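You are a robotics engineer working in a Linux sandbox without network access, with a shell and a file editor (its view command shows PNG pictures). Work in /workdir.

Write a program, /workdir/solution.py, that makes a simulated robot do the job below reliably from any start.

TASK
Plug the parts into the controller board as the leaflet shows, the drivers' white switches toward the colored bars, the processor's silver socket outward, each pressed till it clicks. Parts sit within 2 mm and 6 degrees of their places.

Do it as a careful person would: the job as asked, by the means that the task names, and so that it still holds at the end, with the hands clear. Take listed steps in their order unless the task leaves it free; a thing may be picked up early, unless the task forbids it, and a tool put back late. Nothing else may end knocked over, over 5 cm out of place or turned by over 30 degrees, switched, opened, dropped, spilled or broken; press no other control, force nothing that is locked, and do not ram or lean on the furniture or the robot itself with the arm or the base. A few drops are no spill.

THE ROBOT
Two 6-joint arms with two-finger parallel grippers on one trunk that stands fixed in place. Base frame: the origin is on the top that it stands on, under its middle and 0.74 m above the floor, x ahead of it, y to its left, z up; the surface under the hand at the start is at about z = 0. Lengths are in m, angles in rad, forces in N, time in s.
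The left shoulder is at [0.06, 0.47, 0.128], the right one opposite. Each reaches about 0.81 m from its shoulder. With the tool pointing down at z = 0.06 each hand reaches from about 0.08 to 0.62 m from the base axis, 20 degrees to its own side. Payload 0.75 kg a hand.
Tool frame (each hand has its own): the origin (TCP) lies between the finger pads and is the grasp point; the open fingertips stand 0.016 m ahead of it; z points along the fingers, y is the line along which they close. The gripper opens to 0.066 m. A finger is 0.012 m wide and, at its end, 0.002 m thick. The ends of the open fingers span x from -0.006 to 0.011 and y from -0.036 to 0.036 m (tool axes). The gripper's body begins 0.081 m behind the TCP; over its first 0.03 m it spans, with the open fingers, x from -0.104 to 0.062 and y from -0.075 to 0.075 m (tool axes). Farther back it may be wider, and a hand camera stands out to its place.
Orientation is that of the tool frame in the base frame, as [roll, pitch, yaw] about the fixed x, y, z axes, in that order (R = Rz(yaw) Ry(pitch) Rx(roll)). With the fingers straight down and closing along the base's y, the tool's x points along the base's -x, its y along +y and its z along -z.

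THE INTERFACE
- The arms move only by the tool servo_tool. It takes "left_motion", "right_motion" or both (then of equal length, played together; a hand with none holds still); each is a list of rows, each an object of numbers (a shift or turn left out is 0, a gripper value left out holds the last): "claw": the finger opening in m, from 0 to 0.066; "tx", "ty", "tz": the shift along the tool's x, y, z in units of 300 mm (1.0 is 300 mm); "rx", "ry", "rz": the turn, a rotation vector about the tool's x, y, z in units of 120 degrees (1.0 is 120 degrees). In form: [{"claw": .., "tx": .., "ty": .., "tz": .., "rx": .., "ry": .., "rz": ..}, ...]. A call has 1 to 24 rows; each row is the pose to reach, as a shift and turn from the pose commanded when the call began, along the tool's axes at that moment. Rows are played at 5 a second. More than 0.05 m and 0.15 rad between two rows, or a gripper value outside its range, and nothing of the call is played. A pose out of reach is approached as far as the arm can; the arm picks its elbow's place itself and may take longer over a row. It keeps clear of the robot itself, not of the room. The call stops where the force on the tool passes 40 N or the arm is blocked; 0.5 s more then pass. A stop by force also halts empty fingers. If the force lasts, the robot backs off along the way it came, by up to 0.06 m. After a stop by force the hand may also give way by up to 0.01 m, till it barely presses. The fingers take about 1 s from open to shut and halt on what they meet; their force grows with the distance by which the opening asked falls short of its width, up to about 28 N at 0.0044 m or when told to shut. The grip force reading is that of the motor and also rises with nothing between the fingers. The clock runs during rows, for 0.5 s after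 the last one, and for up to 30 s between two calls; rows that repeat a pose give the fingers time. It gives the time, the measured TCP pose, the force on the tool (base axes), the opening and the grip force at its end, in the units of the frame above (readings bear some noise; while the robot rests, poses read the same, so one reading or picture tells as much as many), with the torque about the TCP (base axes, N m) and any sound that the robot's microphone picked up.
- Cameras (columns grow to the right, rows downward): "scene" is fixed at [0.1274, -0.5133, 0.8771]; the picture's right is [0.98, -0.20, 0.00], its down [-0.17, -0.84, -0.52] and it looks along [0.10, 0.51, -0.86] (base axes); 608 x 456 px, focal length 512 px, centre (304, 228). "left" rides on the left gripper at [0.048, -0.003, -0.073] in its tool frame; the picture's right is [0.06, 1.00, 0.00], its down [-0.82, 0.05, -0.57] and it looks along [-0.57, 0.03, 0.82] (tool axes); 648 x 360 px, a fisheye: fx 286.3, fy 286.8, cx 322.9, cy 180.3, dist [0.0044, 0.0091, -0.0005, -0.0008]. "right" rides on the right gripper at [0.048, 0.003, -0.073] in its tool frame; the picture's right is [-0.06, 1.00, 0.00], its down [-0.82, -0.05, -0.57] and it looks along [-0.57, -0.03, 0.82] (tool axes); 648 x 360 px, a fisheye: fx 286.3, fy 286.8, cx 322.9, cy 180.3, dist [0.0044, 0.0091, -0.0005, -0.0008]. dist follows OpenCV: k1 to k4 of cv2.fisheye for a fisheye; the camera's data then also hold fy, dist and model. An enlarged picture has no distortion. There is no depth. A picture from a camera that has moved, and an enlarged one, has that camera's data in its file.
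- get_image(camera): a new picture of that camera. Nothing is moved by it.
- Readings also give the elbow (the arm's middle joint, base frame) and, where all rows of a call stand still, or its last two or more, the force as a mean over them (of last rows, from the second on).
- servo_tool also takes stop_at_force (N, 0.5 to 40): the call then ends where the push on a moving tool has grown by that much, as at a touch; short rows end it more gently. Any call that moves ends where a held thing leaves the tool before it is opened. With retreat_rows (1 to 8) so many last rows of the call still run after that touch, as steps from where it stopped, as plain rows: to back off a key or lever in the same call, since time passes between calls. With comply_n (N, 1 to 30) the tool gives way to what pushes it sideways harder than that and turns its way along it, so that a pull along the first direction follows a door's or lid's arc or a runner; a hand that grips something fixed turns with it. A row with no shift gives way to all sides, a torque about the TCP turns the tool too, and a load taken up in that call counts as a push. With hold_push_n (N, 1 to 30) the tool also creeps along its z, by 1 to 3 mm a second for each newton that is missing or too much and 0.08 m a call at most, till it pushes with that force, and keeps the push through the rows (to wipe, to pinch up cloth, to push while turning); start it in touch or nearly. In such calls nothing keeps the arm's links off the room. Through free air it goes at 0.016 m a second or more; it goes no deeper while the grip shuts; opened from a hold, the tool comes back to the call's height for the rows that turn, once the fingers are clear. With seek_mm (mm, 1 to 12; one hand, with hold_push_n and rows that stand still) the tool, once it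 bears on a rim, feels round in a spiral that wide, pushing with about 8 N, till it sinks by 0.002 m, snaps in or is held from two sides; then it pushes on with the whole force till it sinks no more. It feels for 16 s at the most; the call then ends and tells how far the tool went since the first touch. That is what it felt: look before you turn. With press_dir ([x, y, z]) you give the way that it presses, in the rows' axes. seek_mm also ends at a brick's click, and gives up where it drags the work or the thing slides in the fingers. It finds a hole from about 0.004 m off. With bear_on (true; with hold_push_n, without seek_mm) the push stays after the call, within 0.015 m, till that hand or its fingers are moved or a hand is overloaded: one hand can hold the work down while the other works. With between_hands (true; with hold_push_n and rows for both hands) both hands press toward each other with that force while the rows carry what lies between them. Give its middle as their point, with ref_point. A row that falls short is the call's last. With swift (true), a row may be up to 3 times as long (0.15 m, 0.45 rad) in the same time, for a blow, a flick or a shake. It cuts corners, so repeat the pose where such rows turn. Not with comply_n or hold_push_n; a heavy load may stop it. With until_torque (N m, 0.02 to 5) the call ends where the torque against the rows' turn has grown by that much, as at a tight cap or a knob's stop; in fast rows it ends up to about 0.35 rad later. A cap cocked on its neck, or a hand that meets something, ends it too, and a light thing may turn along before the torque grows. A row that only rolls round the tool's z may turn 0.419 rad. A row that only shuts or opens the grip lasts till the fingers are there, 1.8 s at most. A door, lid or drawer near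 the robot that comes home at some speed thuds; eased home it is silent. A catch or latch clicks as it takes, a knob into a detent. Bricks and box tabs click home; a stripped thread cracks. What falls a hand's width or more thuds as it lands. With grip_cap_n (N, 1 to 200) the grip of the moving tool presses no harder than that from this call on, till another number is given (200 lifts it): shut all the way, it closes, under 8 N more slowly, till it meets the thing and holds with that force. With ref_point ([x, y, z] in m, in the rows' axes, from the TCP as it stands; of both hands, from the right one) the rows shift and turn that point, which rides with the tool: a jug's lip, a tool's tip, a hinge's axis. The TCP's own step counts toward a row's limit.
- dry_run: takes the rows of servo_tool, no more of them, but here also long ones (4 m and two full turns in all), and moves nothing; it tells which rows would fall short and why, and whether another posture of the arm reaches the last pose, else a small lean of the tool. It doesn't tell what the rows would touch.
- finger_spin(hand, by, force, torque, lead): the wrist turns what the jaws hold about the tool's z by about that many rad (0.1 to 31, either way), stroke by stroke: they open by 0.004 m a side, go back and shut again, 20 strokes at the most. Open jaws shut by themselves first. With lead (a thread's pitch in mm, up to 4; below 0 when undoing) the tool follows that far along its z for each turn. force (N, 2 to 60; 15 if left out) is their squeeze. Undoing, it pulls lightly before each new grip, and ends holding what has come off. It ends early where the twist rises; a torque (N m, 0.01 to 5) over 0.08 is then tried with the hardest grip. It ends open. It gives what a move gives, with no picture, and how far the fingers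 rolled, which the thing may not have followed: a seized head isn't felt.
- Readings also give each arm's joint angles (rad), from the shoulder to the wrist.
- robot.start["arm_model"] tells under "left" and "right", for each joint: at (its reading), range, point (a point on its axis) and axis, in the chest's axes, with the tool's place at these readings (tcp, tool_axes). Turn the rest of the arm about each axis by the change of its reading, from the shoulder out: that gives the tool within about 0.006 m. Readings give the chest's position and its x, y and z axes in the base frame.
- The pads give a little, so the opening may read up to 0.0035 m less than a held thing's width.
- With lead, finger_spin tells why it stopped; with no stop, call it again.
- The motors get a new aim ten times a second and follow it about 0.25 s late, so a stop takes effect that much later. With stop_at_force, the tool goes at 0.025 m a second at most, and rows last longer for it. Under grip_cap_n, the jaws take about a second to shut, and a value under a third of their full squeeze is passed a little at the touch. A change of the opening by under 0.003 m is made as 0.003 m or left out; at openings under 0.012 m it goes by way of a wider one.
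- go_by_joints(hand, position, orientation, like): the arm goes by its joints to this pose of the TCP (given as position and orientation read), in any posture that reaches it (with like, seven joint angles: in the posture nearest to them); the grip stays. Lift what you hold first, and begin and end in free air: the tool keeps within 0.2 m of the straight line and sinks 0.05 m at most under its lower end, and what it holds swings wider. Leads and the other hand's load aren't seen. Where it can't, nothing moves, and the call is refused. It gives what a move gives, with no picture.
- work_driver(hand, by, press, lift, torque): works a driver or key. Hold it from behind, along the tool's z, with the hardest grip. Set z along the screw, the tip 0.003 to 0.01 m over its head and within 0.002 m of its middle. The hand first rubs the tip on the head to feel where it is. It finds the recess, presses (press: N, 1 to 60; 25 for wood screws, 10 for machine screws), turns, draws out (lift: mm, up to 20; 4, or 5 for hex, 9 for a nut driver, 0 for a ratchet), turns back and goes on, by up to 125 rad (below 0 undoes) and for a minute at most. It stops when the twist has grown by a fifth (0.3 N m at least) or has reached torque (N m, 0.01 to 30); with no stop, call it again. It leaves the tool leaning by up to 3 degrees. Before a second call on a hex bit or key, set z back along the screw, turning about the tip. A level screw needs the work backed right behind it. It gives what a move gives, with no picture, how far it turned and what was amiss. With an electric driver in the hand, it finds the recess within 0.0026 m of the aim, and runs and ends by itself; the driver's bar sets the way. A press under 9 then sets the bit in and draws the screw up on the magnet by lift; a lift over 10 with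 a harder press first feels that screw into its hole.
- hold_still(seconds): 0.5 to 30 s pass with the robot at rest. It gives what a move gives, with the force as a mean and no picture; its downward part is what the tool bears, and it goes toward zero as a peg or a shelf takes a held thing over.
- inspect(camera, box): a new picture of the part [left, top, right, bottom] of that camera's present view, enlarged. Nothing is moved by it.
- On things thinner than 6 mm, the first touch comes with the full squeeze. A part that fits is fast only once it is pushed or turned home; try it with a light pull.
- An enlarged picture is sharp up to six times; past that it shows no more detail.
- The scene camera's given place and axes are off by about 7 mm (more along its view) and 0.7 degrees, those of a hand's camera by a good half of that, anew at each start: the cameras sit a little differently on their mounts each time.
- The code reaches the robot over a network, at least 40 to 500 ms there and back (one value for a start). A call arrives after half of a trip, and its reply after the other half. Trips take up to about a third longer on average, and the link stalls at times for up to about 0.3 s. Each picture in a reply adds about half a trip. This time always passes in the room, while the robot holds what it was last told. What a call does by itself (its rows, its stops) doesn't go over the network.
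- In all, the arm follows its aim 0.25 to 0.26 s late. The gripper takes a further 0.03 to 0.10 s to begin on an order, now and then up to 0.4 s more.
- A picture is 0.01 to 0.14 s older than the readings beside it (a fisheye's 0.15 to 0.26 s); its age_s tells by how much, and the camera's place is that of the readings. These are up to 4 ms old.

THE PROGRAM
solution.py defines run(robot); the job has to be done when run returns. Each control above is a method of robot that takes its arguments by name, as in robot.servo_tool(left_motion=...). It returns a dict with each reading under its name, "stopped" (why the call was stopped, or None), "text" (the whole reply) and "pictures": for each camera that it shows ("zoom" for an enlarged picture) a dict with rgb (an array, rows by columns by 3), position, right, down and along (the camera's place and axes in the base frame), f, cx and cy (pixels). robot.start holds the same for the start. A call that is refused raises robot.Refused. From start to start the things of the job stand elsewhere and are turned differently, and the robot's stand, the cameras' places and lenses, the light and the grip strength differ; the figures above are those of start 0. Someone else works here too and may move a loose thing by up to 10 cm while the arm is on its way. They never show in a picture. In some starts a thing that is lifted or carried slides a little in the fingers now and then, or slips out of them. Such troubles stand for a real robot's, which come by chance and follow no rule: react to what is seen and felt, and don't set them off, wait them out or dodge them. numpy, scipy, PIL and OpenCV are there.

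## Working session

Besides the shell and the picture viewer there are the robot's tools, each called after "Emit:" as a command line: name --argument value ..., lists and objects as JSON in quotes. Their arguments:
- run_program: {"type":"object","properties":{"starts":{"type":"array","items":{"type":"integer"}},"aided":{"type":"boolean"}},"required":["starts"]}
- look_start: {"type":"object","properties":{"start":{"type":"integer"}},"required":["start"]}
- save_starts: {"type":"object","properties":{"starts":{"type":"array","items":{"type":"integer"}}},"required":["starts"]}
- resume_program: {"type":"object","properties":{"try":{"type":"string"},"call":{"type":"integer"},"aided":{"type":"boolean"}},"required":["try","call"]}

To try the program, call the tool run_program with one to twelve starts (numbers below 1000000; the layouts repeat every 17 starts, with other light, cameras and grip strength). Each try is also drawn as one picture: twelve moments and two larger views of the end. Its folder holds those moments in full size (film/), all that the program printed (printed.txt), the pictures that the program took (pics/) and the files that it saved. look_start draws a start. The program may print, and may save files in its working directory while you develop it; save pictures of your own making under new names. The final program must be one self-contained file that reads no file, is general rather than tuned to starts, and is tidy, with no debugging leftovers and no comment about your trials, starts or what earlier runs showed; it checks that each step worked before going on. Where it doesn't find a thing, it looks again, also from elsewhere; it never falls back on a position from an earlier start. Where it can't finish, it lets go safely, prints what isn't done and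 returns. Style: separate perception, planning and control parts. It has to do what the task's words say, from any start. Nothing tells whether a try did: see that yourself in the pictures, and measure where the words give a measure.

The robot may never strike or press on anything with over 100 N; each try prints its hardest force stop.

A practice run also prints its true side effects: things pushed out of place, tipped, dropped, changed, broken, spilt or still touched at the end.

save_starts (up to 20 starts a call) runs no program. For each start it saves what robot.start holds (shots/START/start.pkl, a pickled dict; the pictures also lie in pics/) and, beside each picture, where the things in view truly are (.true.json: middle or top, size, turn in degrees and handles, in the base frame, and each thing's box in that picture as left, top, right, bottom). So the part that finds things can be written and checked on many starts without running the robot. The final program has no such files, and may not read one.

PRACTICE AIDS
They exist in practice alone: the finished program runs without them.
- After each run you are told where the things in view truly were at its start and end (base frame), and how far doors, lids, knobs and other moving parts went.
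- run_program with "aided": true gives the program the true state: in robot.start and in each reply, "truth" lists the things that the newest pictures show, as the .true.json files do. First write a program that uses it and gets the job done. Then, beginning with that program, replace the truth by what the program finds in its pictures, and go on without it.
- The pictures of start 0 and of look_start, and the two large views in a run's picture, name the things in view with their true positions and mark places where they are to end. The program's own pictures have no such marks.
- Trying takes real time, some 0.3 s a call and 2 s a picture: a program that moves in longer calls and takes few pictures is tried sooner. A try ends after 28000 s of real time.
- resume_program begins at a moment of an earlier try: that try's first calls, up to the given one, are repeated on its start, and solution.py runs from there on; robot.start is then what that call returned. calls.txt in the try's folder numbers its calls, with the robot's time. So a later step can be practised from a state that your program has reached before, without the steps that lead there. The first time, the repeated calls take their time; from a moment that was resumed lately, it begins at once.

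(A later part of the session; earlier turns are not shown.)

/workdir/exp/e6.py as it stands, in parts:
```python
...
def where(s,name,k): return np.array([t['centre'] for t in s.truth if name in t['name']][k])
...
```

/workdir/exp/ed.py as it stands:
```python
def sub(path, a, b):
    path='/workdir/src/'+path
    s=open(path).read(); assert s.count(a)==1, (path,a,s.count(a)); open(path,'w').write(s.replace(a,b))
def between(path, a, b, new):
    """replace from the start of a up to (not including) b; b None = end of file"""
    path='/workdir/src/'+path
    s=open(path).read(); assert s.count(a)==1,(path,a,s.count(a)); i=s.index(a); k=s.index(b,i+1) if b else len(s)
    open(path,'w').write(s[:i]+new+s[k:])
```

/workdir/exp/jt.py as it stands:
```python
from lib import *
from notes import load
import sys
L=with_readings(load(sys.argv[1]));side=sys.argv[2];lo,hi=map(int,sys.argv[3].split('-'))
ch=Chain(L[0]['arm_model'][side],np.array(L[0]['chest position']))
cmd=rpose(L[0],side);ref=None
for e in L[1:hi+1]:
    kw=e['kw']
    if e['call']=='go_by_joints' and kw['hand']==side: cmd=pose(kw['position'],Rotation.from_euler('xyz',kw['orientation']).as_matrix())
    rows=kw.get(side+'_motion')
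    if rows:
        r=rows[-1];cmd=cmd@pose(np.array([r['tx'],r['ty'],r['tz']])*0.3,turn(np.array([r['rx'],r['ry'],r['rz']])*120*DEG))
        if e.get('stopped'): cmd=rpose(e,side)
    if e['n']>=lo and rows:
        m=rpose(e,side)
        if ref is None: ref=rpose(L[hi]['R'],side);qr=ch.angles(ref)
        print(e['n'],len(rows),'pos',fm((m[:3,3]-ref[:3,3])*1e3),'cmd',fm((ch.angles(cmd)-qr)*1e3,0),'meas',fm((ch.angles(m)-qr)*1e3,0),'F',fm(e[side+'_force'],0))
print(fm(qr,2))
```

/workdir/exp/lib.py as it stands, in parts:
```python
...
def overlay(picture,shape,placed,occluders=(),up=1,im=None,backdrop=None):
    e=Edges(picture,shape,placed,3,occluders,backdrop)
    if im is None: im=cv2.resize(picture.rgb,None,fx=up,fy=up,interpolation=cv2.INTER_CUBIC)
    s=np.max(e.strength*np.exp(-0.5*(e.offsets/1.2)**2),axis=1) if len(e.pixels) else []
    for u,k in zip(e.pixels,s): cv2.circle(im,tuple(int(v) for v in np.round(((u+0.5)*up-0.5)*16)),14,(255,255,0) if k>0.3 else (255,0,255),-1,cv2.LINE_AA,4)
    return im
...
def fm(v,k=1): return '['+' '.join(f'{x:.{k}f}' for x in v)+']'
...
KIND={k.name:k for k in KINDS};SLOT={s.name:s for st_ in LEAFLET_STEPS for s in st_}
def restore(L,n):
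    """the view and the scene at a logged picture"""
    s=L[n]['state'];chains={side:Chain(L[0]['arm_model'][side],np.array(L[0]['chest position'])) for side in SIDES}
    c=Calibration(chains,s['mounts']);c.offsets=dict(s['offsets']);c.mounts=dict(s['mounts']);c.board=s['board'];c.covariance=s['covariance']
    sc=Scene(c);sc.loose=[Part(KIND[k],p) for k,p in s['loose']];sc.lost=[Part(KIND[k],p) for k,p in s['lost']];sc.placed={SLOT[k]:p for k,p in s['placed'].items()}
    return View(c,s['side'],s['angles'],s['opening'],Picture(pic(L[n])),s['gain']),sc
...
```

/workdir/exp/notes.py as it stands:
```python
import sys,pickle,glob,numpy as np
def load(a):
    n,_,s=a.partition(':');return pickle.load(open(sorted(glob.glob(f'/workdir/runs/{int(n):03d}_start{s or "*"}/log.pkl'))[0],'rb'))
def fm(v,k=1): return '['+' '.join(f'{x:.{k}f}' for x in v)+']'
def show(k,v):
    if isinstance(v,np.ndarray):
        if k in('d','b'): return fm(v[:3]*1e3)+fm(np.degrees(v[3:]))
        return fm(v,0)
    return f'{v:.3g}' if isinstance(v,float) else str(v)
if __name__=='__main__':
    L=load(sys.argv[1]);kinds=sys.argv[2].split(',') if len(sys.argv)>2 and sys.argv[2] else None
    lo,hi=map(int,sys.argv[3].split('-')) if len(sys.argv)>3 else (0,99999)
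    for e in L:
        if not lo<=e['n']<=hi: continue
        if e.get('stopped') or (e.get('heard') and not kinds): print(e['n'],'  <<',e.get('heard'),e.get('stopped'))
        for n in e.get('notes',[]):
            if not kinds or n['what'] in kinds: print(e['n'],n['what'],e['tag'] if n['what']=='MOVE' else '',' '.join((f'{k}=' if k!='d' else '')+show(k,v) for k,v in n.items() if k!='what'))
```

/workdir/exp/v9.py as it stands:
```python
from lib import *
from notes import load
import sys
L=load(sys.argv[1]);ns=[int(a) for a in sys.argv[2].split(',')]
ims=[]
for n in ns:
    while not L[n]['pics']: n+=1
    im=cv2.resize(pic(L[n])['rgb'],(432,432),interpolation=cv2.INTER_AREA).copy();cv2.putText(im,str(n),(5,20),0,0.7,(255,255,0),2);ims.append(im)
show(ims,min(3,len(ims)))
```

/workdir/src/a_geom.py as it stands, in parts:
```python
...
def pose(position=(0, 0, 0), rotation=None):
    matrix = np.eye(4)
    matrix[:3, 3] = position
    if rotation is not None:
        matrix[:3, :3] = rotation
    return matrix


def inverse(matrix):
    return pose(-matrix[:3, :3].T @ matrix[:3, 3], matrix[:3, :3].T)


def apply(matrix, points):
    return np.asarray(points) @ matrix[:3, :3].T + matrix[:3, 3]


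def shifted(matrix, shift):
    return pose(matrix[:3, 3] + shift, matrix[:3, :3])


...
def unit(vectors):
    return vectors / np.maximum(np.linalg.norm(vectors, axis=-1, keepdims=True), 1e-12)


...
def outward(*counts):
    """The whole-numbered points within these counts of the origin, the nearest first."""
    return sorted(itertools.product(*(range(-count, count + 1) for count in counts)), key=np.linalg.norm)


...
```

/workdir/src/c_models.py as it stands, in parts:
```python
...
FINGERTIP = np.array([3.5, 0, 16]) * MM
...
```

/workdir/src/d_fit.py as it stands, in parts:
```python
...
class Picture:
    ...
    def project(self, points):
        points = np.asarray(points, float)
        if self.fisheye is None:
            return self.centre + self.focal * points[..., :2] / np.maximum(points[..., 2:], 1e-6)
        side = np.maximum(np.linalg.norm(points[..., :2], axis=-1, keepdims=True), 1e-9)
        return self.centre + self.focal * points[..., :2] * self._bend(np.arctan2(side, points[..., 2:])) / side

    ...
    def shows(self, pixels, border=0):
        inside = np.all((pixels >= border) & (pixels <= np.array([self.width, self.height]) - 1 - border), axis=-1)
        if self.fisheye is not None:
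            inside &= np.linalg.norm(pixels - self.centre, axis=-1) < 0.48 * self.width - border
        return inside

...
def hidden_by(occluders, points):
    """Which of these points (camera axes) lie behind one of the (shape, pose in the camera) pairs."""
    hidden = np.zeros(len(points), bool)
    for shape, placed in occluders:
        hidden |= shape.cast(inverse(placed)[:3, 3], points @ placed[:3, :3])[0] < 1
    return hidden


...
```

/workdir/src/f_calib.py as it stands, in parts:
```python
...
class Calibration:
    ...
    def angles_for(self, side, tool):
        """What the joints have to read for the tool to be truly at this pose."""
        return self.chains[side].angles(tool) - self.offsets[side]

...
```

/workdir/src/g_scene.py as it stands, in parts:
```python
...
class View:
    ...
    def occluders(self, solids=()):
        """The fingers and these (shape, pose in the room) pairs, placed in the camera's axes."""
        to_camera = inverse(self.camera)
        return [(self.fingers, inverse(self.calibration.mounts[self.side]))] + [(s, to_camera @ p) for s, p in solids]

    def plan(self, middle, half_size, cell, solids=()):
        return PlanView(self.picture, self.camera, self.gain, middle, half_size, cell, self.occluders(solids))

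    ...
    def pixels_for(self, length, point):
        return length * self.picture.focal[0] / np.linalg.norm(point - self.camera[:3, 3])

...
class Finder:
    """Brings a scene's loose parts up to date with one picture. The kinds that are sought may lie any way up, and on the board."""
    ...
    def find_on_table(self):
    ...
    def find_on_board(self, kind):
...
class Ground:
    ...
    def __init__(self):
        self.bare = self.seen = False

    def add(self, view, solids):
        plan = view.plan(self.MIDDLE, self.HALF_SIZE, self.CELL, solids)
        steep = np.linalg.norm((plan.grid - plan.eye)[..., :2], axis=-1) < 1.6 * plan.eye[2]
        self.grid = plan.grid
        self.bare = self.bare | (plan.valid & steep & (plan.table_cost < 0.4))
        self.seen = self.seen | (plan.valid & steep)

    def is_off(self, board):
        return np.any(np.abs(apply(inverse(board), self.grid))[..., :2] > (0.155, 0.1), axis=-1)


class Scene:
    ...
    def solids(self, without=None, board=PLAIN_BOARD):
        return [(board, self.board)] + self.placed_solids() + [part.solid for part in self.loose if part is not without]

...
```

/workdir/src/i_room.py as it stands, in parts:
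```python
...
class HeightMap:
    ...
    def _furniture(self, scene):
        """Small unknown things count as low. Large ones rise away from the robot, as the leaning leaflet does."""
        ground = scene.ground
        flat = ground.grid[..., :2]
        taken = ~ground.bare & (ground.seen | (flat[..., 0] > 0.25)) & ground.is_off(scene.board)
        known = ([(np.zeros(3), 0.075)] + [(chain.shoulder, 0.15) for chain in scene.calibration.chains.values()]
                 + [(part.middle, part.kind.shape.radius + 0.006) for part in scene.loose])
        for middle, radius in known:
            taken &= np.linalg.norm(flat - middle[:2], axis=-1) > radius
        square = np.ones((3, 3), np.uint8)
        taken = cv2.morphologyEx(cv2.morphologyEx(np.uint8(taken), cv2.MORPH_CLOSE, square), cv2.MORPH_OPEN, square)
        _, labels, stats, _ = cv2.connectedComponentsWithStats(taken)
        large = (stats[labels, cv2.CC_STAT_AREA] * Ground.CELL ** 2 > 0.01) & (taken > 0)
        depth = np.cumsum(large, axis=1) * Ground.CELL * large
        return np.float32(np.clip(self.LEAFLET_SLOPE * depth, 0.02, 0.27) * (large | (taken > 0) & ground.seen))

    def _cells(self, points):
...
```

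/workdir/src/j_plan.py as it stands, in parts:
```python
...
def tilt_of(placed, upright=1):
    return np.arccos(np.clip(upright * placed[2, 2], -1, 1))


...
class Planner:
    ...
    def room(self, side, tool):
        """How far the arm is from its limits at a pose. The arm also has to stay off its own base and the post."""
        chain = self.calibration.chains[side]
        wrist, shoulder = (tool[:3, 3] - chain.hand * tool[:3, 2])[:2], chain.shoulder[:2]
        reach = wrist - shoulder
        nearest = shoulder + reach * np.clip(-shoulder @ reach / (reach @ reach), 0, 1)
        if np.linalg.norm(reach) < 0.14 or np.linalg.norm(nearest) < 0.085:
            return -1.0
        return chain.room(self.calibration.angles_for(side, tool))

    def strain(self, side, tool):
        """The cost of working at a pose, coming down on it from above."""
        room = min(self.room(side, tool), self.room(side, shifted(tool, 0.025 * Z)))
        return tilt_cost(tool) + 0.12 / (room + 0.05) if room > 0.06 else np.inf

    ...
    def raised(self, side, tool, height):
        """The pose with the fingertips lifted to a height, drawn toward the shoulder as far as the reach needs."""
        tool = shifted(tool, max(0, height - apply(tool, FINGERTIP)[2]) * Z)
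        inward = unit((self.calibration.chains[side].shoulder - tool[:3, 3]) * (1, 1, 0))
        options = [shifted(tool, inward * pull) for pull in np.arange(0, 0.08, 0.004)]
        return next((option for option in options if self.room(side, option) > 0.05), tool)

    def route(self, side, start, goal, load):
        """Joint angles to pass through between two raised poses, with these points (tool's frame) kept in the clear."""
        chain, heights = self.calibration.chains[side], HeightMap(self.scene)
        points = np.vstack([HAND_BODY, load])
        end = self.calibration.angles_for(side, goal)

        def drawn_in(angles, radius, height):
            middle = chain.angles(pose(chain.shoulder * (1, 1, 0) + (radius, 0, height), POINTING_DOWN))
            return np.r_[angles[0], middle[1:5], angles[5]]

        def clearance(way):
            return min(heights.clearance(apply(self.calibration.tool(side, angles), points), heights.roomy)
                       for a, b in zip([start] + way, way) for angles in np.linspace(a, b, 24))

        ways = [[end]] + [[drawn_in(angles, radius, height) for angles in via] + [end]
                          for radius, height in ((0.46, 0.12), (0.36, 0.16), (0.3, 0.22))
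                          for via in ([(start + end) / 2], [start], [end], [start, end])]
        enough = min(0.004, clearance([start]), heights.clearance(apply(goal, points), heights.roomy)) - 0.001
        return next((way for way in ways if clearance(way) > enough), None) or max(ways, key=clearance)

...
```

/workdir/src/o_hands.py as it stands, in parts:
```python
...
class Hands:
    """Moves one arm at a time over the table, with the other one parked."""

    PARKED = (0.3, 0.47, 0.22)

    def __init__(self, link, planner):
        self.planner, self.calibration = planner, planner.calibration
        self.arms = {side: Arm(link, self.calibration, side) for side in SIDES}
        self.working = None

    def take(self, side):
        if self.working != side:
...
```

View /workdir/tmp/a.png

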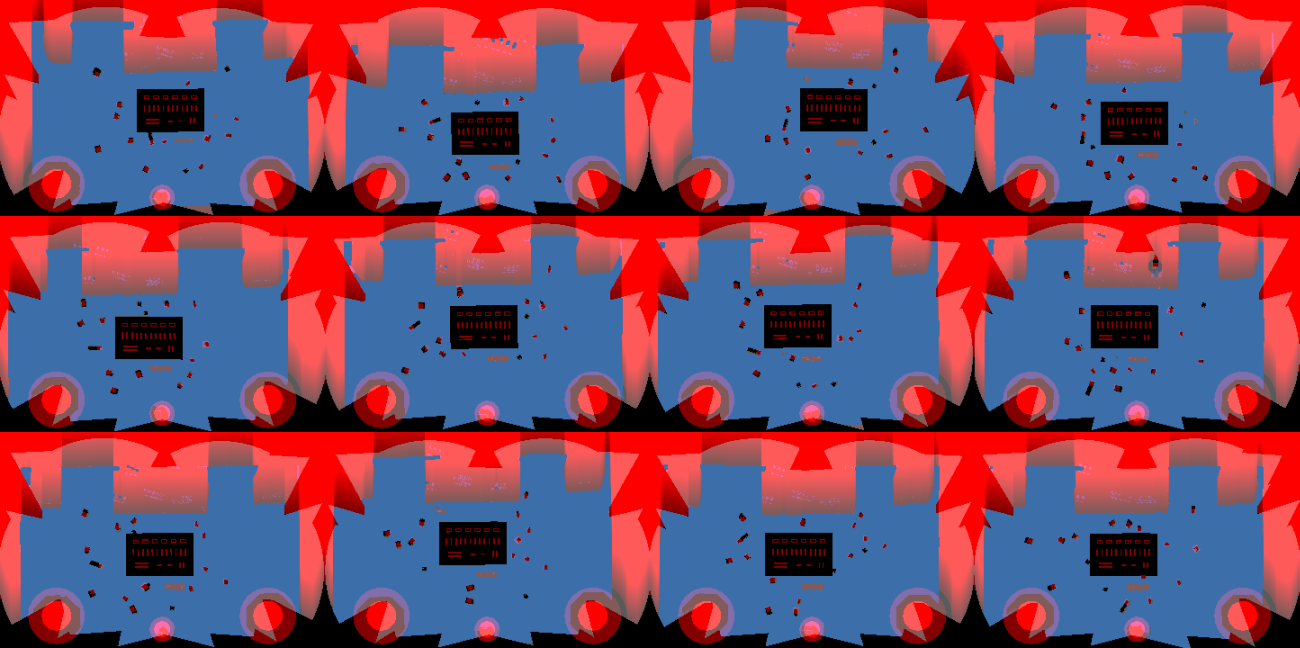

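```bash
cd /workdir/exp; cat > /tmp/e8.py <<'EOF'
from ed import *
sub('g_scene.py','''        self.seen = self.seen | (plan.valid & steep)

''','''        self.seen = self.seen | (plan.valid & steep)
        across = self.grid[self.bare.sum(axis=1) > 25, 0, 1]
        self.edges = across.min(initial=self.edges[0]), across.max(initial=self.edges[1])

''')
sub('g_scene.py','''        self.bare = self.seen = False
''','''        self.bare = self.seen = False
        self.edges = -0.53, 0.53      # the table's range of y, beyond which there may be walls
''')
sub('i_room.py','''        return np.float32(np.clip(self.LEAFLET_SLOPE * depth, 0.02, 0.27) * (large | (taken > 0) & ground.seen))
''','''        heights = np.clip(self.LEAFLET_SLOPE * depth, 0.02, 0.27) * (large | (taken > 0) & ground.seen)
        return np.float32(np.where((flat[..., 1] < ground.edges[0]) | (flat[..., 1] > ground.edges[1]), 1, heights))
''')
between('j_plan.py','''        """How far the arm is from its limits at a pose.''','    def strain(','''        """How far the arm is from its limits at a pose. It also has to stay off its own base, the post and the walls."""
        chain, (right, left) = self.calibration.chains[side], self.scene.ground.edges
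        wrist, shoulder = (tool[:3, 3] - chain.hand * tool[:3, 2])[:2], chain.shoulder[:2]
        reach, angles = wrist - shoulder, self.calibration.angles_for(side, tool)
        nearest = shoulder + reach * np.clip(-shoulder @ reach / (reach @ reach), 0, 1)
        elbow = shoulder + chain.upper * np.cos(angles[1]) * unit(reach)
        if np.linalg.norm(reach) < 0.14 or np.linalg.norm(nearest) < 0.085 or not right + 0.055 < elbow[1] < left - 0.055:
            return -1.0
        return chain.room(angles)

''')
between('j_plan.py','''        """The pose with the fingertips lifted to a height''','    def route(','''        """The pose with the fingertips lifted to a height, and moved to or from the shoulder as far as the arm needs."""
        tool = shifted(tool, max(0, height - apply(tool, FINGERTIP)[2]) * Z)
        inward = unit((self.calibration.chains[side].shoulder - tool[:3, 3]) * (1, 1, 0))
        options = (shifted(tool, inward * steps * 0.004) for steps, in outward(25))
        return next((option for option in options if self.room(side, option) > 0.05), tool)

''')
sub('o_hands.py','PARKED = (0.3, 0.47, 0.22)','PARKED = (0.35, 0.42, 0.22)')
EOF
PYTHONPATH=. python /tmp/e8.py; cd ..; python exp/notes.py 22:236 MOVE,MISHAP,DROP,SEARCH,pick,setdown 520-600 | cut -c1-170; python exp/jt.py 2>/dev/null; cd exp; python jt.py 22:236 left 552-565; python tr.py 22:236 "gold" 520-570 | grep -v "0.011\]"
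```

```text
562   << None stopped in row 18 (left hand): the force on the tool passed its limit at 40 N (the readings are from after the stop); the commanded pose is now the measured
562 MISHAP  text=the left arm was stopped: stopped in row 18 (left hand): the force on the tool passed its limit at 40 N (the readings are from after the stop); the comma
569 setdown  [0.6 -0.3 0.5][-0.2 0.0 -0.1]
572 MOVE J5 kind=gold driver side=left at=[105 136 11] w=18.1 tilt=0
575 pick  kind=gold driver sup=0.846 [-1.1 -0.9 0.4][0.0 0.1 -0.1]
552 6 pos [232.6 -138.9 10.1] cmd [341 -739 -1390 -5 536 -328] meas [336 -746 -1384 -5 536 -332] F [-8 10 2]
554 8 pos [233.0 -138.8 10.0] cmd [337 -752 -1386 -6 524 -333] meas [339 -738 -1367 -10 523 -333] F [8 -8 15]
555 8 pos [233.5 -138.2 10.2] cmd [337 -743 -1386 -10 531 -333] meas [339 -739 -1372 -7 528 -332] F [-3 6 5]
556 8 pos [232.5 -138.6 10.0] cmd [337 -743 -1386 -13 532 -333] meas [339 -740 -1372 -13 529 -335] F [-8 13 5]
557 8 pos [232.1 -138.4 9.8] cmd [337 -744 -1386 -15 533 -333] meas [339 -759 -1407 -15 556 -337] F [-10 16 6]
558 7 pos [232.1 -138.8 9.8] cmd [337 -752 -1375 6 529 -332] meas [336 -748 -1387 -8 539 -338] F [-4 5 13]
559 7 pos [232.2 -139.0 9.8] cmd [337 -768 -1380 15 527 -334] meas [336 -748 -1387 -6 538 -338] F [-7 7 16]
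560 10 pos [232.3 -138.8 10.0] cmd [337 -724 -1388 -6 534 -338] meas [335 -744 -1381 -2 535 -339] F [5 -6 3]
562 24 pos [218.7 -123.8 -5.1] cmd [349 -826 -1460 -66 678 -379] meas [349 -826 -1460 -66 678 -379] F [6 -8 2]
564 20 pos [0.0 0.0 0.0] cmd [-7 2 -4 -2 1 3] meas [0 0 0 0 0 0] F [0 -1 4]
[-1.28 1.09 1.69 -0.22 1.23 -0.54]
520 inspect J5 ((0.363, 0.006, 0.024), -95.0, 0)
520 inspect J5 ((0.343, 0.039, 0.026), -90.0, 1)
520 inspect J5 ((0.342, -0.003, 0.051), -91.0, 0)
521 servo_tool J5 ((0.343, -0.003, 0.039), -91.0, 1)
522 servo_tool J5 ((0.362, 0.006, 0.024), -95.0, 0)
522 servo_tool J5 ((0.342, -0.003, 0.038), -90.0, 1)
523 servo_tool J5 ((0.342, -0.002, 0.038), -90.0, 1)
525 servo_tool J5 ((0.363, 0.005, 0.024), -95.0, 0)
525 servo_tool J5 ((0.343, -0.003, 0.038), -90.0, 1)
526 servo_tool J5 ((0.362, 0.005, 0.024), -95.0, 0)
526 servo_tool J5 ((0.343, -0.002, 0.038), -90.0, 1)
528 servo_tool J5 ((0.341, -0.001, 0.038), -90.0, 2)
529 servo_tool J5 ((0.342, -0.002, 0.038), -90.0, 2)
532 servo_tool J5 ((0.341, -0.002, 0.038), -90.0, 2)
534 servo_tool J5 ((0.342, -0.001, 0.041), -90.0, 3)
536 servo_tool J5 ((0.364, 0.005, 0.024), -96.0, 0)
536 servo_tool J5 ((0.344, -0.002, 0.038), -90.0, 1)
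537 servo_tool J5 ((0.363, 0.005, 0.024), -96.0, 0)
539 inspect J5 ((0.344, -0.003, 0.038), -90.0, 1)
540 servo_tool J5 ((0.343, -0.004, 0.038), -90.0, 1)
543 servo_tool J5 ((0.342, -0.003, 0.037), -90.0, 1)
544 servo_tool J5 ((0.342, -0.003, 0.037), -90.0, 3)
545 servo_tool J5 ((0.341, -0.004, 0.036), -90.0, 7)
546 servo_tool J5 ((0.341, -0.004, 0.037), -90.0, 7)
548 servo_tool J5 ((0.34, -0.005, 0.04), -91.0, 1)
550 servo_tool J5 ((0.363, 0.005, 0.024), -97.0, 0)
550 servo_tool J5 ((0.341, -0.004, 0.039), -90.0, 1)
551 servo_tool J5 ((0.343, -0.005, 0.038), -90.0, 0)
554 servo_tool J5 ((0.364, 0.004, 0.024), -96.0, 0)
554 servo_tool J5 ((0.344, -0.003, 0.038), -89.0, 1)
556 servo_tool J5 ((0.343, -0.003, 0.038), -89.0, 1)
559 servo_tool J5 ((0.343, -0.003, 0.038), -89.0, 0)
562 servo_tool J5 ((0.363, 0.005, 0.024), -102.0, 0)
562 servo_tool J5 ((0.329, 0.013, 0.024), -90.0, 4)
564 servo_tool J5 ((0.11, 0.139, 0.027), -120.0, 5)
566 servo_tool J5 ((0.106, 0.141, 0.016), -120.0, 0)
567 servo_tool J5 ((0.107, 0.139, 0.013), -120.0, 0)
568 servo_tool J5 ((0.108, 0.137, 0.011), -120.0, 0)
570 servo_tool J5 ((0.107, 0.136, 0.011), -120.0, 0)
```

```bash
cd /workdir; python exp/notes.py 22:236 held,board,look,DROP,MISHAP,push,touch 490-562 | cut -c1-130 | tail -22; rm -f tmp/a.png; cd exp; python v9.py 22:236 522,561,700
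```

```text
542 push  n=8 [0.2 0.2 -0.3][-0.1 -0.2 -0.1] f=[6 -10 15] click=False
543 push  n=14 [0.7 0.6 -0.8][0.4 -0.3 -0.0] f=[-2 2 15] click=False
544 push  n=20 [0.9 0.0 -1.5][0.4 -0.1 -0.2] f=[2 -3 22] click=False
545 push  n=26 [1.5 -1.0 -3.7][0.7 0.3 -0.5] f=[2 -4 26] click=False
547 held  sup=0.802 [0.8 0.1 -7.6][-0.4 -7.3 -0.6]
547 board  sup=0.73 b=[0.1 -0.1 -0.1][-0.0 -0.1 0.1]
547 look  [1.3 -0.5 4.5][7.9 0.7 0.2]
549 held  sup=0.831 [0.2 -0.1 -0.1][0.3 0.5 0.1]
549 board  sup=0.802 b=[-0.0 -0.1 -0.2][-0.2 -0.1 0.1]
549 look  [2.3 -2.8 8.0][-0.2 0.0 -0.6]
553 held  sup=0.819 [-0.0 0.1 -0.1][-0.2 -0.2 -0.1]
553 board  sup=0.824 b=[-0.0 -0.2 -0.1][-0.1 -0.0 0.1]
553 look  [0.5 0.8 5.7][0.3 -0.2 0.1]
554 touch  h=5.66
558 push  n=8 [0.4 1.0 -0.2][0.1 -0.0 0.3] f=[-4 5 13] click=False
559 push  n=14 [0.6 1.2 -0.2][0.2 -0.1 0.3] f=[-7 7 16] click=False
559 touch  h=0.284
561 held  sup=0.785 [1.7 -0.2 -4.5][0.3 -2.4 -0.1]
561 board  sup=0.817 b=[0.0 -0.2 -0.1][-0.1 -0.0 0.1]
561 look  [0.4 1.2 4.5][2.8 -0.3 0.5]
562   << None stopped in row 18 (left hand): the force on the tool passed its limit at 40 N (the readings are from after the stop)
562 MISHAP  text=the left arm was stopped: stopped in row 18 (left hand): the force on the tool passed its limit at 40 N (the read
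```

View /workdir/tmp/a.png

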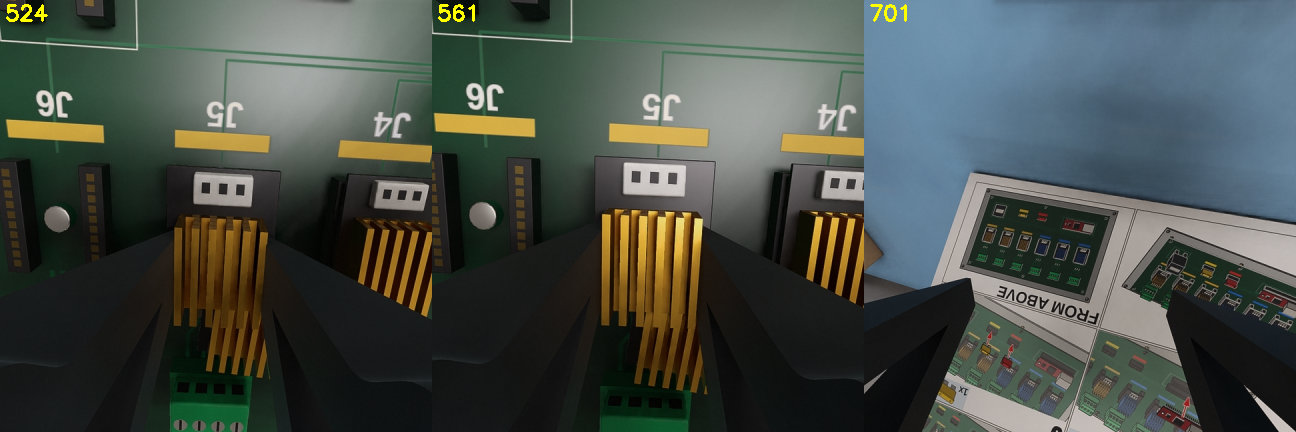

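```bash
cd /workdir/exp; cat > w11.py <<'EOF'
from lib import *
from notes import load
import sys,time
run,name,lo,hi=sys.argv[1],sys.argv[2],*map(int,sys.argv[3].split('-'));kind=KIND[name];pt=np.array(eval(sys.argv[4]))
L=load(run);ims=[]
for e in L[lo:hi]:
    if 'state' not in e: continue
    v,sc=restore(L,e['n']);p=apply(inverse(v.camera),pt);u=v.picture.project(p)
    if not(v.picture.shows(u,30) and p[2]>0) or hidden_by(v.occluders(),p[None])[0]: continue
    known=[q for q in sc.loose if np.linalg.norm(q.middle-pt)<0.02];sc.loose=[q for q in sc.loose if q not in known]
    k=len(sc.loose);t0=time.time();F=Finder(sc,v,[kind]);F.find_on_table();F.find_on_board(kind)
    new=[q for q in sc.loose[k:] if np.linalg.norm(q.middle-pt)<0.03]
    print(e['n'],'d %.2f'%np.linalg.norm(p),'known',[(fm(q.middle*1e3,0),round(np.degrees(tilt_of(q.pose)))) for q in known],'found',[(fm(q.middle*1e3,0),'%.2f'%q.support,round(np.degrees(tilt_of(q.pose)))) for q in new],'%.0fs'%(time.time()-t0))
    im=v.picture.rgb.copy()
    for q in (known+new)[:1]: overlay(v.picture,kind.shape,inverse(v.camera)@q.pose,v.occluders(sc.solids(without=q)),im=im)
    s=int(v.pixels_for(0.09,pt));im=cv2.resize(cv2.getRectSubPix(im,(s,s),tuple(map(float,u))),(300,300),interpolation=cv2.INTER_CUBIC);cv2.putText(im,str(e['n']),(5,20),0,0.6,(255,255,0),2);ims.append(im)
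    if len(ims)==int(sys.argv[5]): break
show(ims,4,1)
EOF
rm -f ../tmp/a.png; python notes.py 22:236 DROP,MISHAP 0-600 | cut -c1-100; python notes.py 22:236 SEARCH 570-700 | head -8;  python w11.py 22:236 "gold driver" 600-900 "(0.372,0.028,0.024)" 8
```

```text
95 MISHAP  text=the terminal block does not show as expected in the fingers
97 DROP  at=[390 -49 63]
395 DROP  at=[359 7 78]
397 MISHAP  text=the gold driver slipped out of the fingers
498 MISHAP  text=the gold driver does not go into J5
562   << None stopped in row 18 (left hand): the force on the tool passed its limit at 40 N (the rea
562 MISHAP  text=the left arm was stopped: stopped in row 18 (left hand): the force on the tool pass
681 SEARCH  at=[357 7 0]
683 SEARCH  at=[357 7 0]
685 SEARCH  at=[357 7 0]
687 SEARCH  at=[648 -496 0]
687 SEARCH  at=[648 -384 0]
690 SEARCH  at=[88 400 0]
690 SEARCH  at=[536 176 0]
694 SEARCH  at=[536 64 0]
600 d 0.10 known [] found [] 3s
604 d 0.10 known [] found [] 3s
614 d 0.10 known [] found [('[361 4 24]', '0.80', 0)] 6s
616 d 0.09 known [] found [] 4s
620 d 0.09 known [] found [] 3s
683 d 0.16 known [] found [] 2s
685 d 0.25 known [] found [] 5s
687 d 0.22 known [] found [] 4s
```

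View /workdir/tmp/a.png

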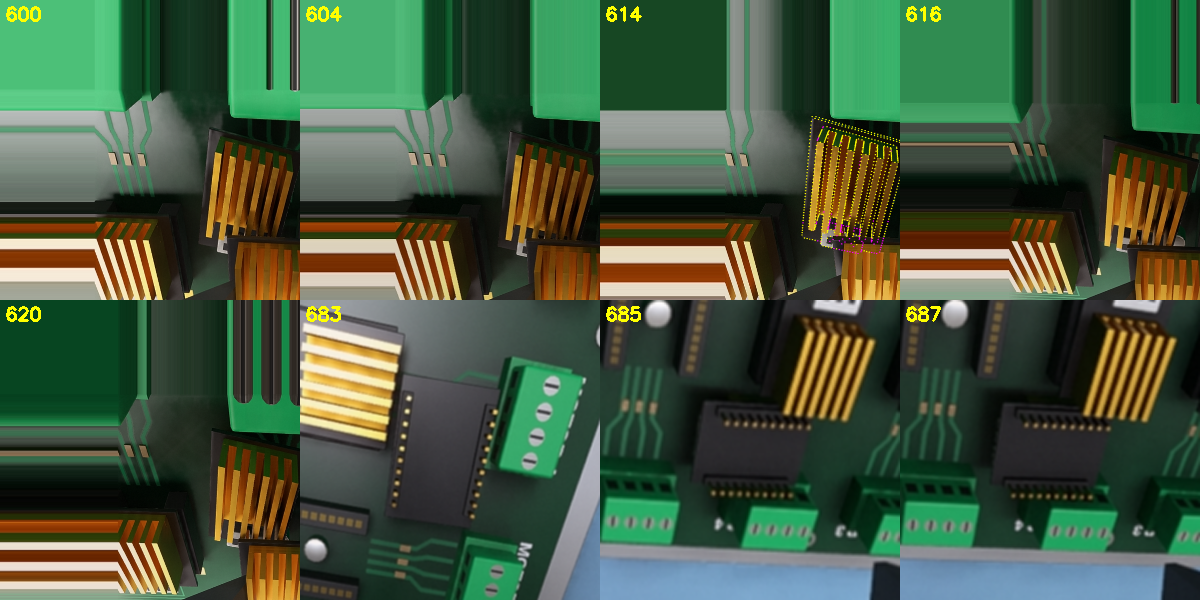

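```bash
cd /workdir && wc -l src/* && cat mk.sh && cat src/q_job.py
```

```text
   106 src/a_geom.py
   135 src/b_shape.py
   172 src/c_models.py
   169 src/d_fit.py
    89 src/e_match.py
   118 src/f_calib.py
   308 src/g_scene.py
    48 src/h_chain.py
   144 src/i_room.py
   224 src/j_plan.py
   169 src/m_arm.py
   130 src/n_eyes.py
    50 src/o_hands.py
   122 src/p_plug.py
   248 src/q_job.py
  2232 total
#!/bin/bash
# mk.sh exp/eN.py : experiment build ; mk.sh : final build (lines marked DEV are left out)
cd /workdir
if [ -z "$1" ]; then cat src/*.py | grep -v '# DEV$' > solution.py; else cat src/*.py exp/rec.py "$@" > solution.py; fi
python -m py_compile solution.py && wc -l solution.py


# ======================================================================================
# Control: the job
# ======================================================================================

class Job:
    SURVEY = [(0.22, 0.22, 0.24, 0, 20), (0.18, 0.18, 0.24, 90, 20), (0.26, 0.3, 0.24, 90, -10), (0.42, 0.42, 0.24, 0, 0),
              (0.42, 0.26, 0.24, 0, -10), (0.34, 0.06, 0.24, 0, 0)]

    def __init__(self, robot):
        self.link = Link(robot)
        self.eyes = Eyes(self.link)
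        self.scene, self.calibration = self.eyes.scene, self.eyes.calibration
        self.planner = Planner(self.scene)
        self.hands = Hands(self.link, self.planner)
        self.load = None      # what the working hand has taken up
        self.shunned = []     # the holds with which a move has failed

    # ---- finding the board and the parts ----

    def begin(self):
        between_hands = np.mean([arm.tool[:3, 3] for arm in self.hands.arms.values()], axis=0)
        for side in SIDES:
            self.eyes.find_board(self.eyes.view_of(side, self.eyes.lenses[side]), between_hands)
        for side, arm in self.hands.arms.items():
            arm.anchor()
            self.hands.go_straight(arm, hand_pose(side, *Hands.PARKED), stride=0.04)
        views = [view for side in SIDES for view in self.tour(side)]
        if self.scene.board is None:
            raise Unseen("the controller board is not in sight")
        for view in views:
            self.scene.take_in(view)

    def tour(self, side):
        """Takes a parked hand's camera over its half of the table and close over the board. Gives the views of the table."""
        def look_from(*place):
            self.hands.go_straight(self.hands.arms[side], hand_pose(side, *place), stride=0.04)
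            view = self.eyes.wide(side)
            seen = self.scene.board is not None and self.eyes.see_board(view)
            if not seen and not self.calibration.board_sightings(side):
                self.eyes.find_board(view, view.aim_point(0) if self.scene.board is None else self.scene.board[:3, 3])
            return view

        views = [look_from(*place) for place in self.SURVEY]
        if self.scene.board is not None:
            x, y = np.clip(self.scene.board[:2, 3] * (1, SIDES[side]), (0.3, 0.04), (0.36, 0.1))
            for number, place in enumerate([(0.13, -80, 0), (0.13, 75, -15), (0.18, 0, 0), (0.2, 40, 0), (0.2, -40, 0)]):
                if number < 2 or self.calibration.board_sightings(side) < 5:
                    look_from(x, y, *place)
        self.hands.go_straight(self.hands.arms[side], hand_pose(side, *Hands.PARKED), stride=0.04)
        return views

    def look_at(self, spot, distance, choice, sought):
        viewpoints = self.planner.viewpoints(spot, distance)
        viewpoints.sort(key=lambda viewpoint: viewpoint[0] != self.hands.working)
        if viewpoints:
            side, tool = viewpoints[choice % len(viewpoints)]
            self.hands.go_over(self.hands.take(side), tool, claw=0.066)
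            self.eyes.survey(side, sought)

    def search(self, slots):
        """Looks where parts for these slots were last seen, and then all over. Gives the first move that this allows, or None."""
        kinds = {slot.kind for slot in slots}
        traces = [part for part in self.scene.loose + self.scene.lost[::-1] if part.kind in kinds][:3]
        self.scene.lost = [part for part in self.scene.lost if part.kind not in kinds]
        looks = [(part.middle * (1, 1, 0), distance, choice) for choice, distance in enumerate((0.18, 0.26, 0.22)) for part in traces]
        looks += [(spot, distance, choice) for choice, distance in ((0, 0.25), (3, 0.19)) for spot in self.planner.hiding_places()]
        for look in looks:
            note(what="SEARCH", at=look[0] * 1e3)  # DEV
            self.look_at(*look, kinds)
            move = self.planner.next_move(slots, self.shunned)
            if move:
                return move
        return None

    # ---- moving one part ----

    def pick(self, arm, move):
        """Takes up a part. Gives the load, or None if the part no longer lies as was planned for."""
        part, grip, planned = move.part, move.grip, move.part.pose
        hover = max(0.045, apply(planned @ grip.tool, FINGERTIP)[2] + 0.03)
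        self.hands.go_over(arm, self.planner.raised(arm.side, planned @ grip.tool, hover), claw=grip.width + MARGINS[0])
        view = self.eyes.survey(arm.side)
        distance, angle = gap(planned, part.pose)
        if part not in self.scene.loose or distance > 0.012 or angle > 10 * DEG:
            return None
        opening = HeightMap(self.scene, part).opening_for(shifted(part.pose @ grip.tool, MM * Z), grip.width)
        if not opening:
            return None
        fit = fit_resting(view, part.kind, part.pose, self.scene.solids(without=part))
        lying = shifted(part.pose, (view.camera @ fit.pose)[:3, 3] - part.pose[:3, 3])
        goal = lying @ grip.tool
        note(what="pick", kind=part.kind.name, sup=fit.support, d=step_between(planned, view.camera @ fit.pose))  # DEV
        self.hands.go_straight(arm, self.planner.raised(arm.side, shifted(goal, 0.022 * Z), 0), claw=opening)
        for height in (12 * MM, 4 * MM):
            arm.step(shifted(goal, height * Z))
        if not arm.settle(goal):
            raise Mishap(f"the fingers did not get down around the {part.kind.name}")
        note(what="atgrip", d=step_between(goal, arm.tool), bias=arm.bias * 1e3)  # DEV
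        if not arm.grasp(grip.width):
            raise Mishap(f"the {part.kind.name} was not gripped")
        self.scene.loose.remove(part)
        held = inverse(arm.tool) @ lying
        return Load(part.kind, grip, shifted(held, -apply(held, apply(grip.tool, FINGERTIP))[1] * Y))

    def set_down(self, arm, load, goal):
        self.hands.go_over(arm, shifted(goal, 0.016 * Z) @ inverse(load.pose), load)
        with contextlib.suppress(Unseen):
            self.eyes.see_load(arm.side, load)
        for height in (8 * MM, 3 * MM):
            arm.step(shifted(goal, height * Z) @ inverse(load.pose))
        arm.step(shifted(goal, -1.5 * MM * Z) @ inverse(load.pose), in_touch=True)
        arm.relax()
        note(what="setdown", d=step_between(goal, arm.tool @ load.pose))  # DEV
        self.scene.loose.append(Part(load.kind, levelled(arm.tool @ load.pose, goal)))
        self.let_go(arm)

    def plug(self, arm, load, slot, goal):
        seat = nearest_seat(slot, inverse(self.scene.board) @ goal)
        insertion = Insertion(arm, self.eyes, load, seat)
        self.hands.go_over(arm, insertion.tool_at(14 * MM), load)
        insertion.look()
        for offset in Insertion.OFFSETS:
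            if not self.planner.can_plug(arm.side, load, self.scene.board @ seat):
                raise Mishap(f"the {load.kind.name} has slid too far in the fingers")
            if insertion.attempt(offset):
                break
        else:
            raise Mishap(f"the {load.kind.name} does not go into {slot.name}")
        self.scene.placed[slot] = seat if insertion.clicked else insertion.placed
        if insertion.clicked:
            self.scene.clicked.add(slot)
        self.let_go(arm)
        self.hands.rise(arm, 0.022)
        self.check(arm, slot)

    def check(self, arm, slot):
        """Looks at a part that was left in its socket. If it does not stand there, it counts as loose again."""
        seen = self.eyes.see_in_socket(arm.side, slot)
        miss = None if seen is None else step_between(nearest_seat(slot, seen), seen)
        if slot in self.scene.clicked and (seen is None or np.linalg.norm(miss[:3]) < 3.5 * MM):
            return
        self.scene.clicked.discard(slot)
        if seen is not None and sideways(miss) < 2.5 * MM and np.linalg.norm(miss[3:]) < 15 * DEG:
            self.scene.placed[slot] = seen
            return
        left = self.scene.placed.pop(slot)
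        (self.scene.lost if seen is None else self.scene.loose).append(Part(slot.kind, self.scene.board @ (left if seen is None else seen)))

    def press(self, slot):
        """Presses home a part that stands in its socket."""
        choice = self.planner.pressing_pose(slot, self.hands.working)
        if choice is None:
            raise Mishap(f"no hand can press on the {slot.kind.name} in {slot.name}")
        side, tool, opening = choice
        arm = self.hands.take(side)
        self.hands.go_over(arm, shifted(tool, 0.02 * Z), claw=opening)
        if press_with_fingertips(arm, tool):
            self.scene.clicked.add(slot)
            self.scene.placed[slot] = nearest_seat(slot, self.scene.placed[slot])
        self.hands.rise(arm, 0.025)
        arm.open(0.05)
        self.check(arm, slot)

    def carry_out(self, move):
        arm = self.hands.take(move.side)
        self.shunned.append((move.part.kind, move.side, move.grip))
        with contextlib.suppress(Dropped):
            self.load = self.pick(arm, move)
            if self.load and move.slot:
                self.plug(arm, self.load, move.slot, move.goal)
            elif self.load:
                self.set_down(arm, self.load, move.goal)
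        self.shunned.pop()
        if self.load:
            raise Mishap(f"the {self.load.kind.name} slipped out of the fingers")

    def let_go(self, arm):
        opening, self.load = self.load.grip.width + MARGINS[1], None
        arm.open(opening)

    def free(self):
        """After a mishap: sets down what the working hand still holds, and draws the hand up."""
        if not self.hands.working:
            return
        arm = self.hands.arms[self.hands.working]
        for _ in range(3):
            with contextlib.suppress(Mishap):
                arm.anchor()
                move = arm.held_width and self.planner.way_to_table(arm.side, self.load, arm.tool @ self.load.pose)
                if move:
                    self.set_down(arm, self.load, move.goal)
                break
        with contextlib.suppress(Mishap):
            if self.load:
                self.scene.lost.append(Part(self.load.kind, arm.tool @ self.load.pose))
                self.let_go(arm)
            else:
                arm.open(min(arm.width + 0.008, 0.066))
            self.hands.rise(arm, 0.025)

    # ---- the leaflet's steps ----

    def advance(self, slots):
        """Does the next thing that these slots need. Tells whether there was anything that could be done."""
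        standing = [slot for slot in slots if slot in self.scene.placed and slot not in self.scene.clicked]
        empty = [slot for slot in slots if slot not in self.scene.placed]
        if standing:
            self.press(standing[0])
            return True
        move = self.planner.next_move(empty, self.shunned) or self.search(empty)
        if move:
            TAG[0] = move.slot.name if move.slot else "table"  # DEV
            note(what="MOVE", kind=move.part.kind.name, side=move.side, at=move.part.middle * 1e3, w=move.grip.width * 1e3, tilt=tilt_of(move.goal @ move.grip.tool, -1) / DEG)  # DEV
            self.carry_out(move)
        return move is not None

    def fill(self, slots):
        """Works on one step of the leaflet. Tells whether all its parts have clicked home."""
        for _ in range(4 * len(slots) + 12):
            try:
                if self.scene.clicked.issuperset(slots) or not self.advance(slots):
                    break
            except Mishap as mishap:
                print(f"Trying again: {mishap}.")
                note(what="MISHAP", text=str(mishap))  # DEV
                self.free()
        return self.scene.clicked.issuperset(slots)

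    def do(self):
        try:
            self.begin()
            note(what="survey", n=len(self.scene.loose))  # DEV
            for slots in LEAFLET_STEPS:
                if not self.fill(slots):
                    continue  # DEV
                    break
            self.hands.park()
        except Mishap as mishap:
            print(f"Stopped: {mishap}.")
            self.free()
        undone = [f"{slot.kind.name} in {slot.name}" for slots in LEAFLET_STEPS for slot in slots if slot not in self.scene.clicked]
        print("Not done: " + ", ".join(undone) if undone else "All parts are plugged in and have clicked.")


def run(robot):
    Job(robot).do()
```

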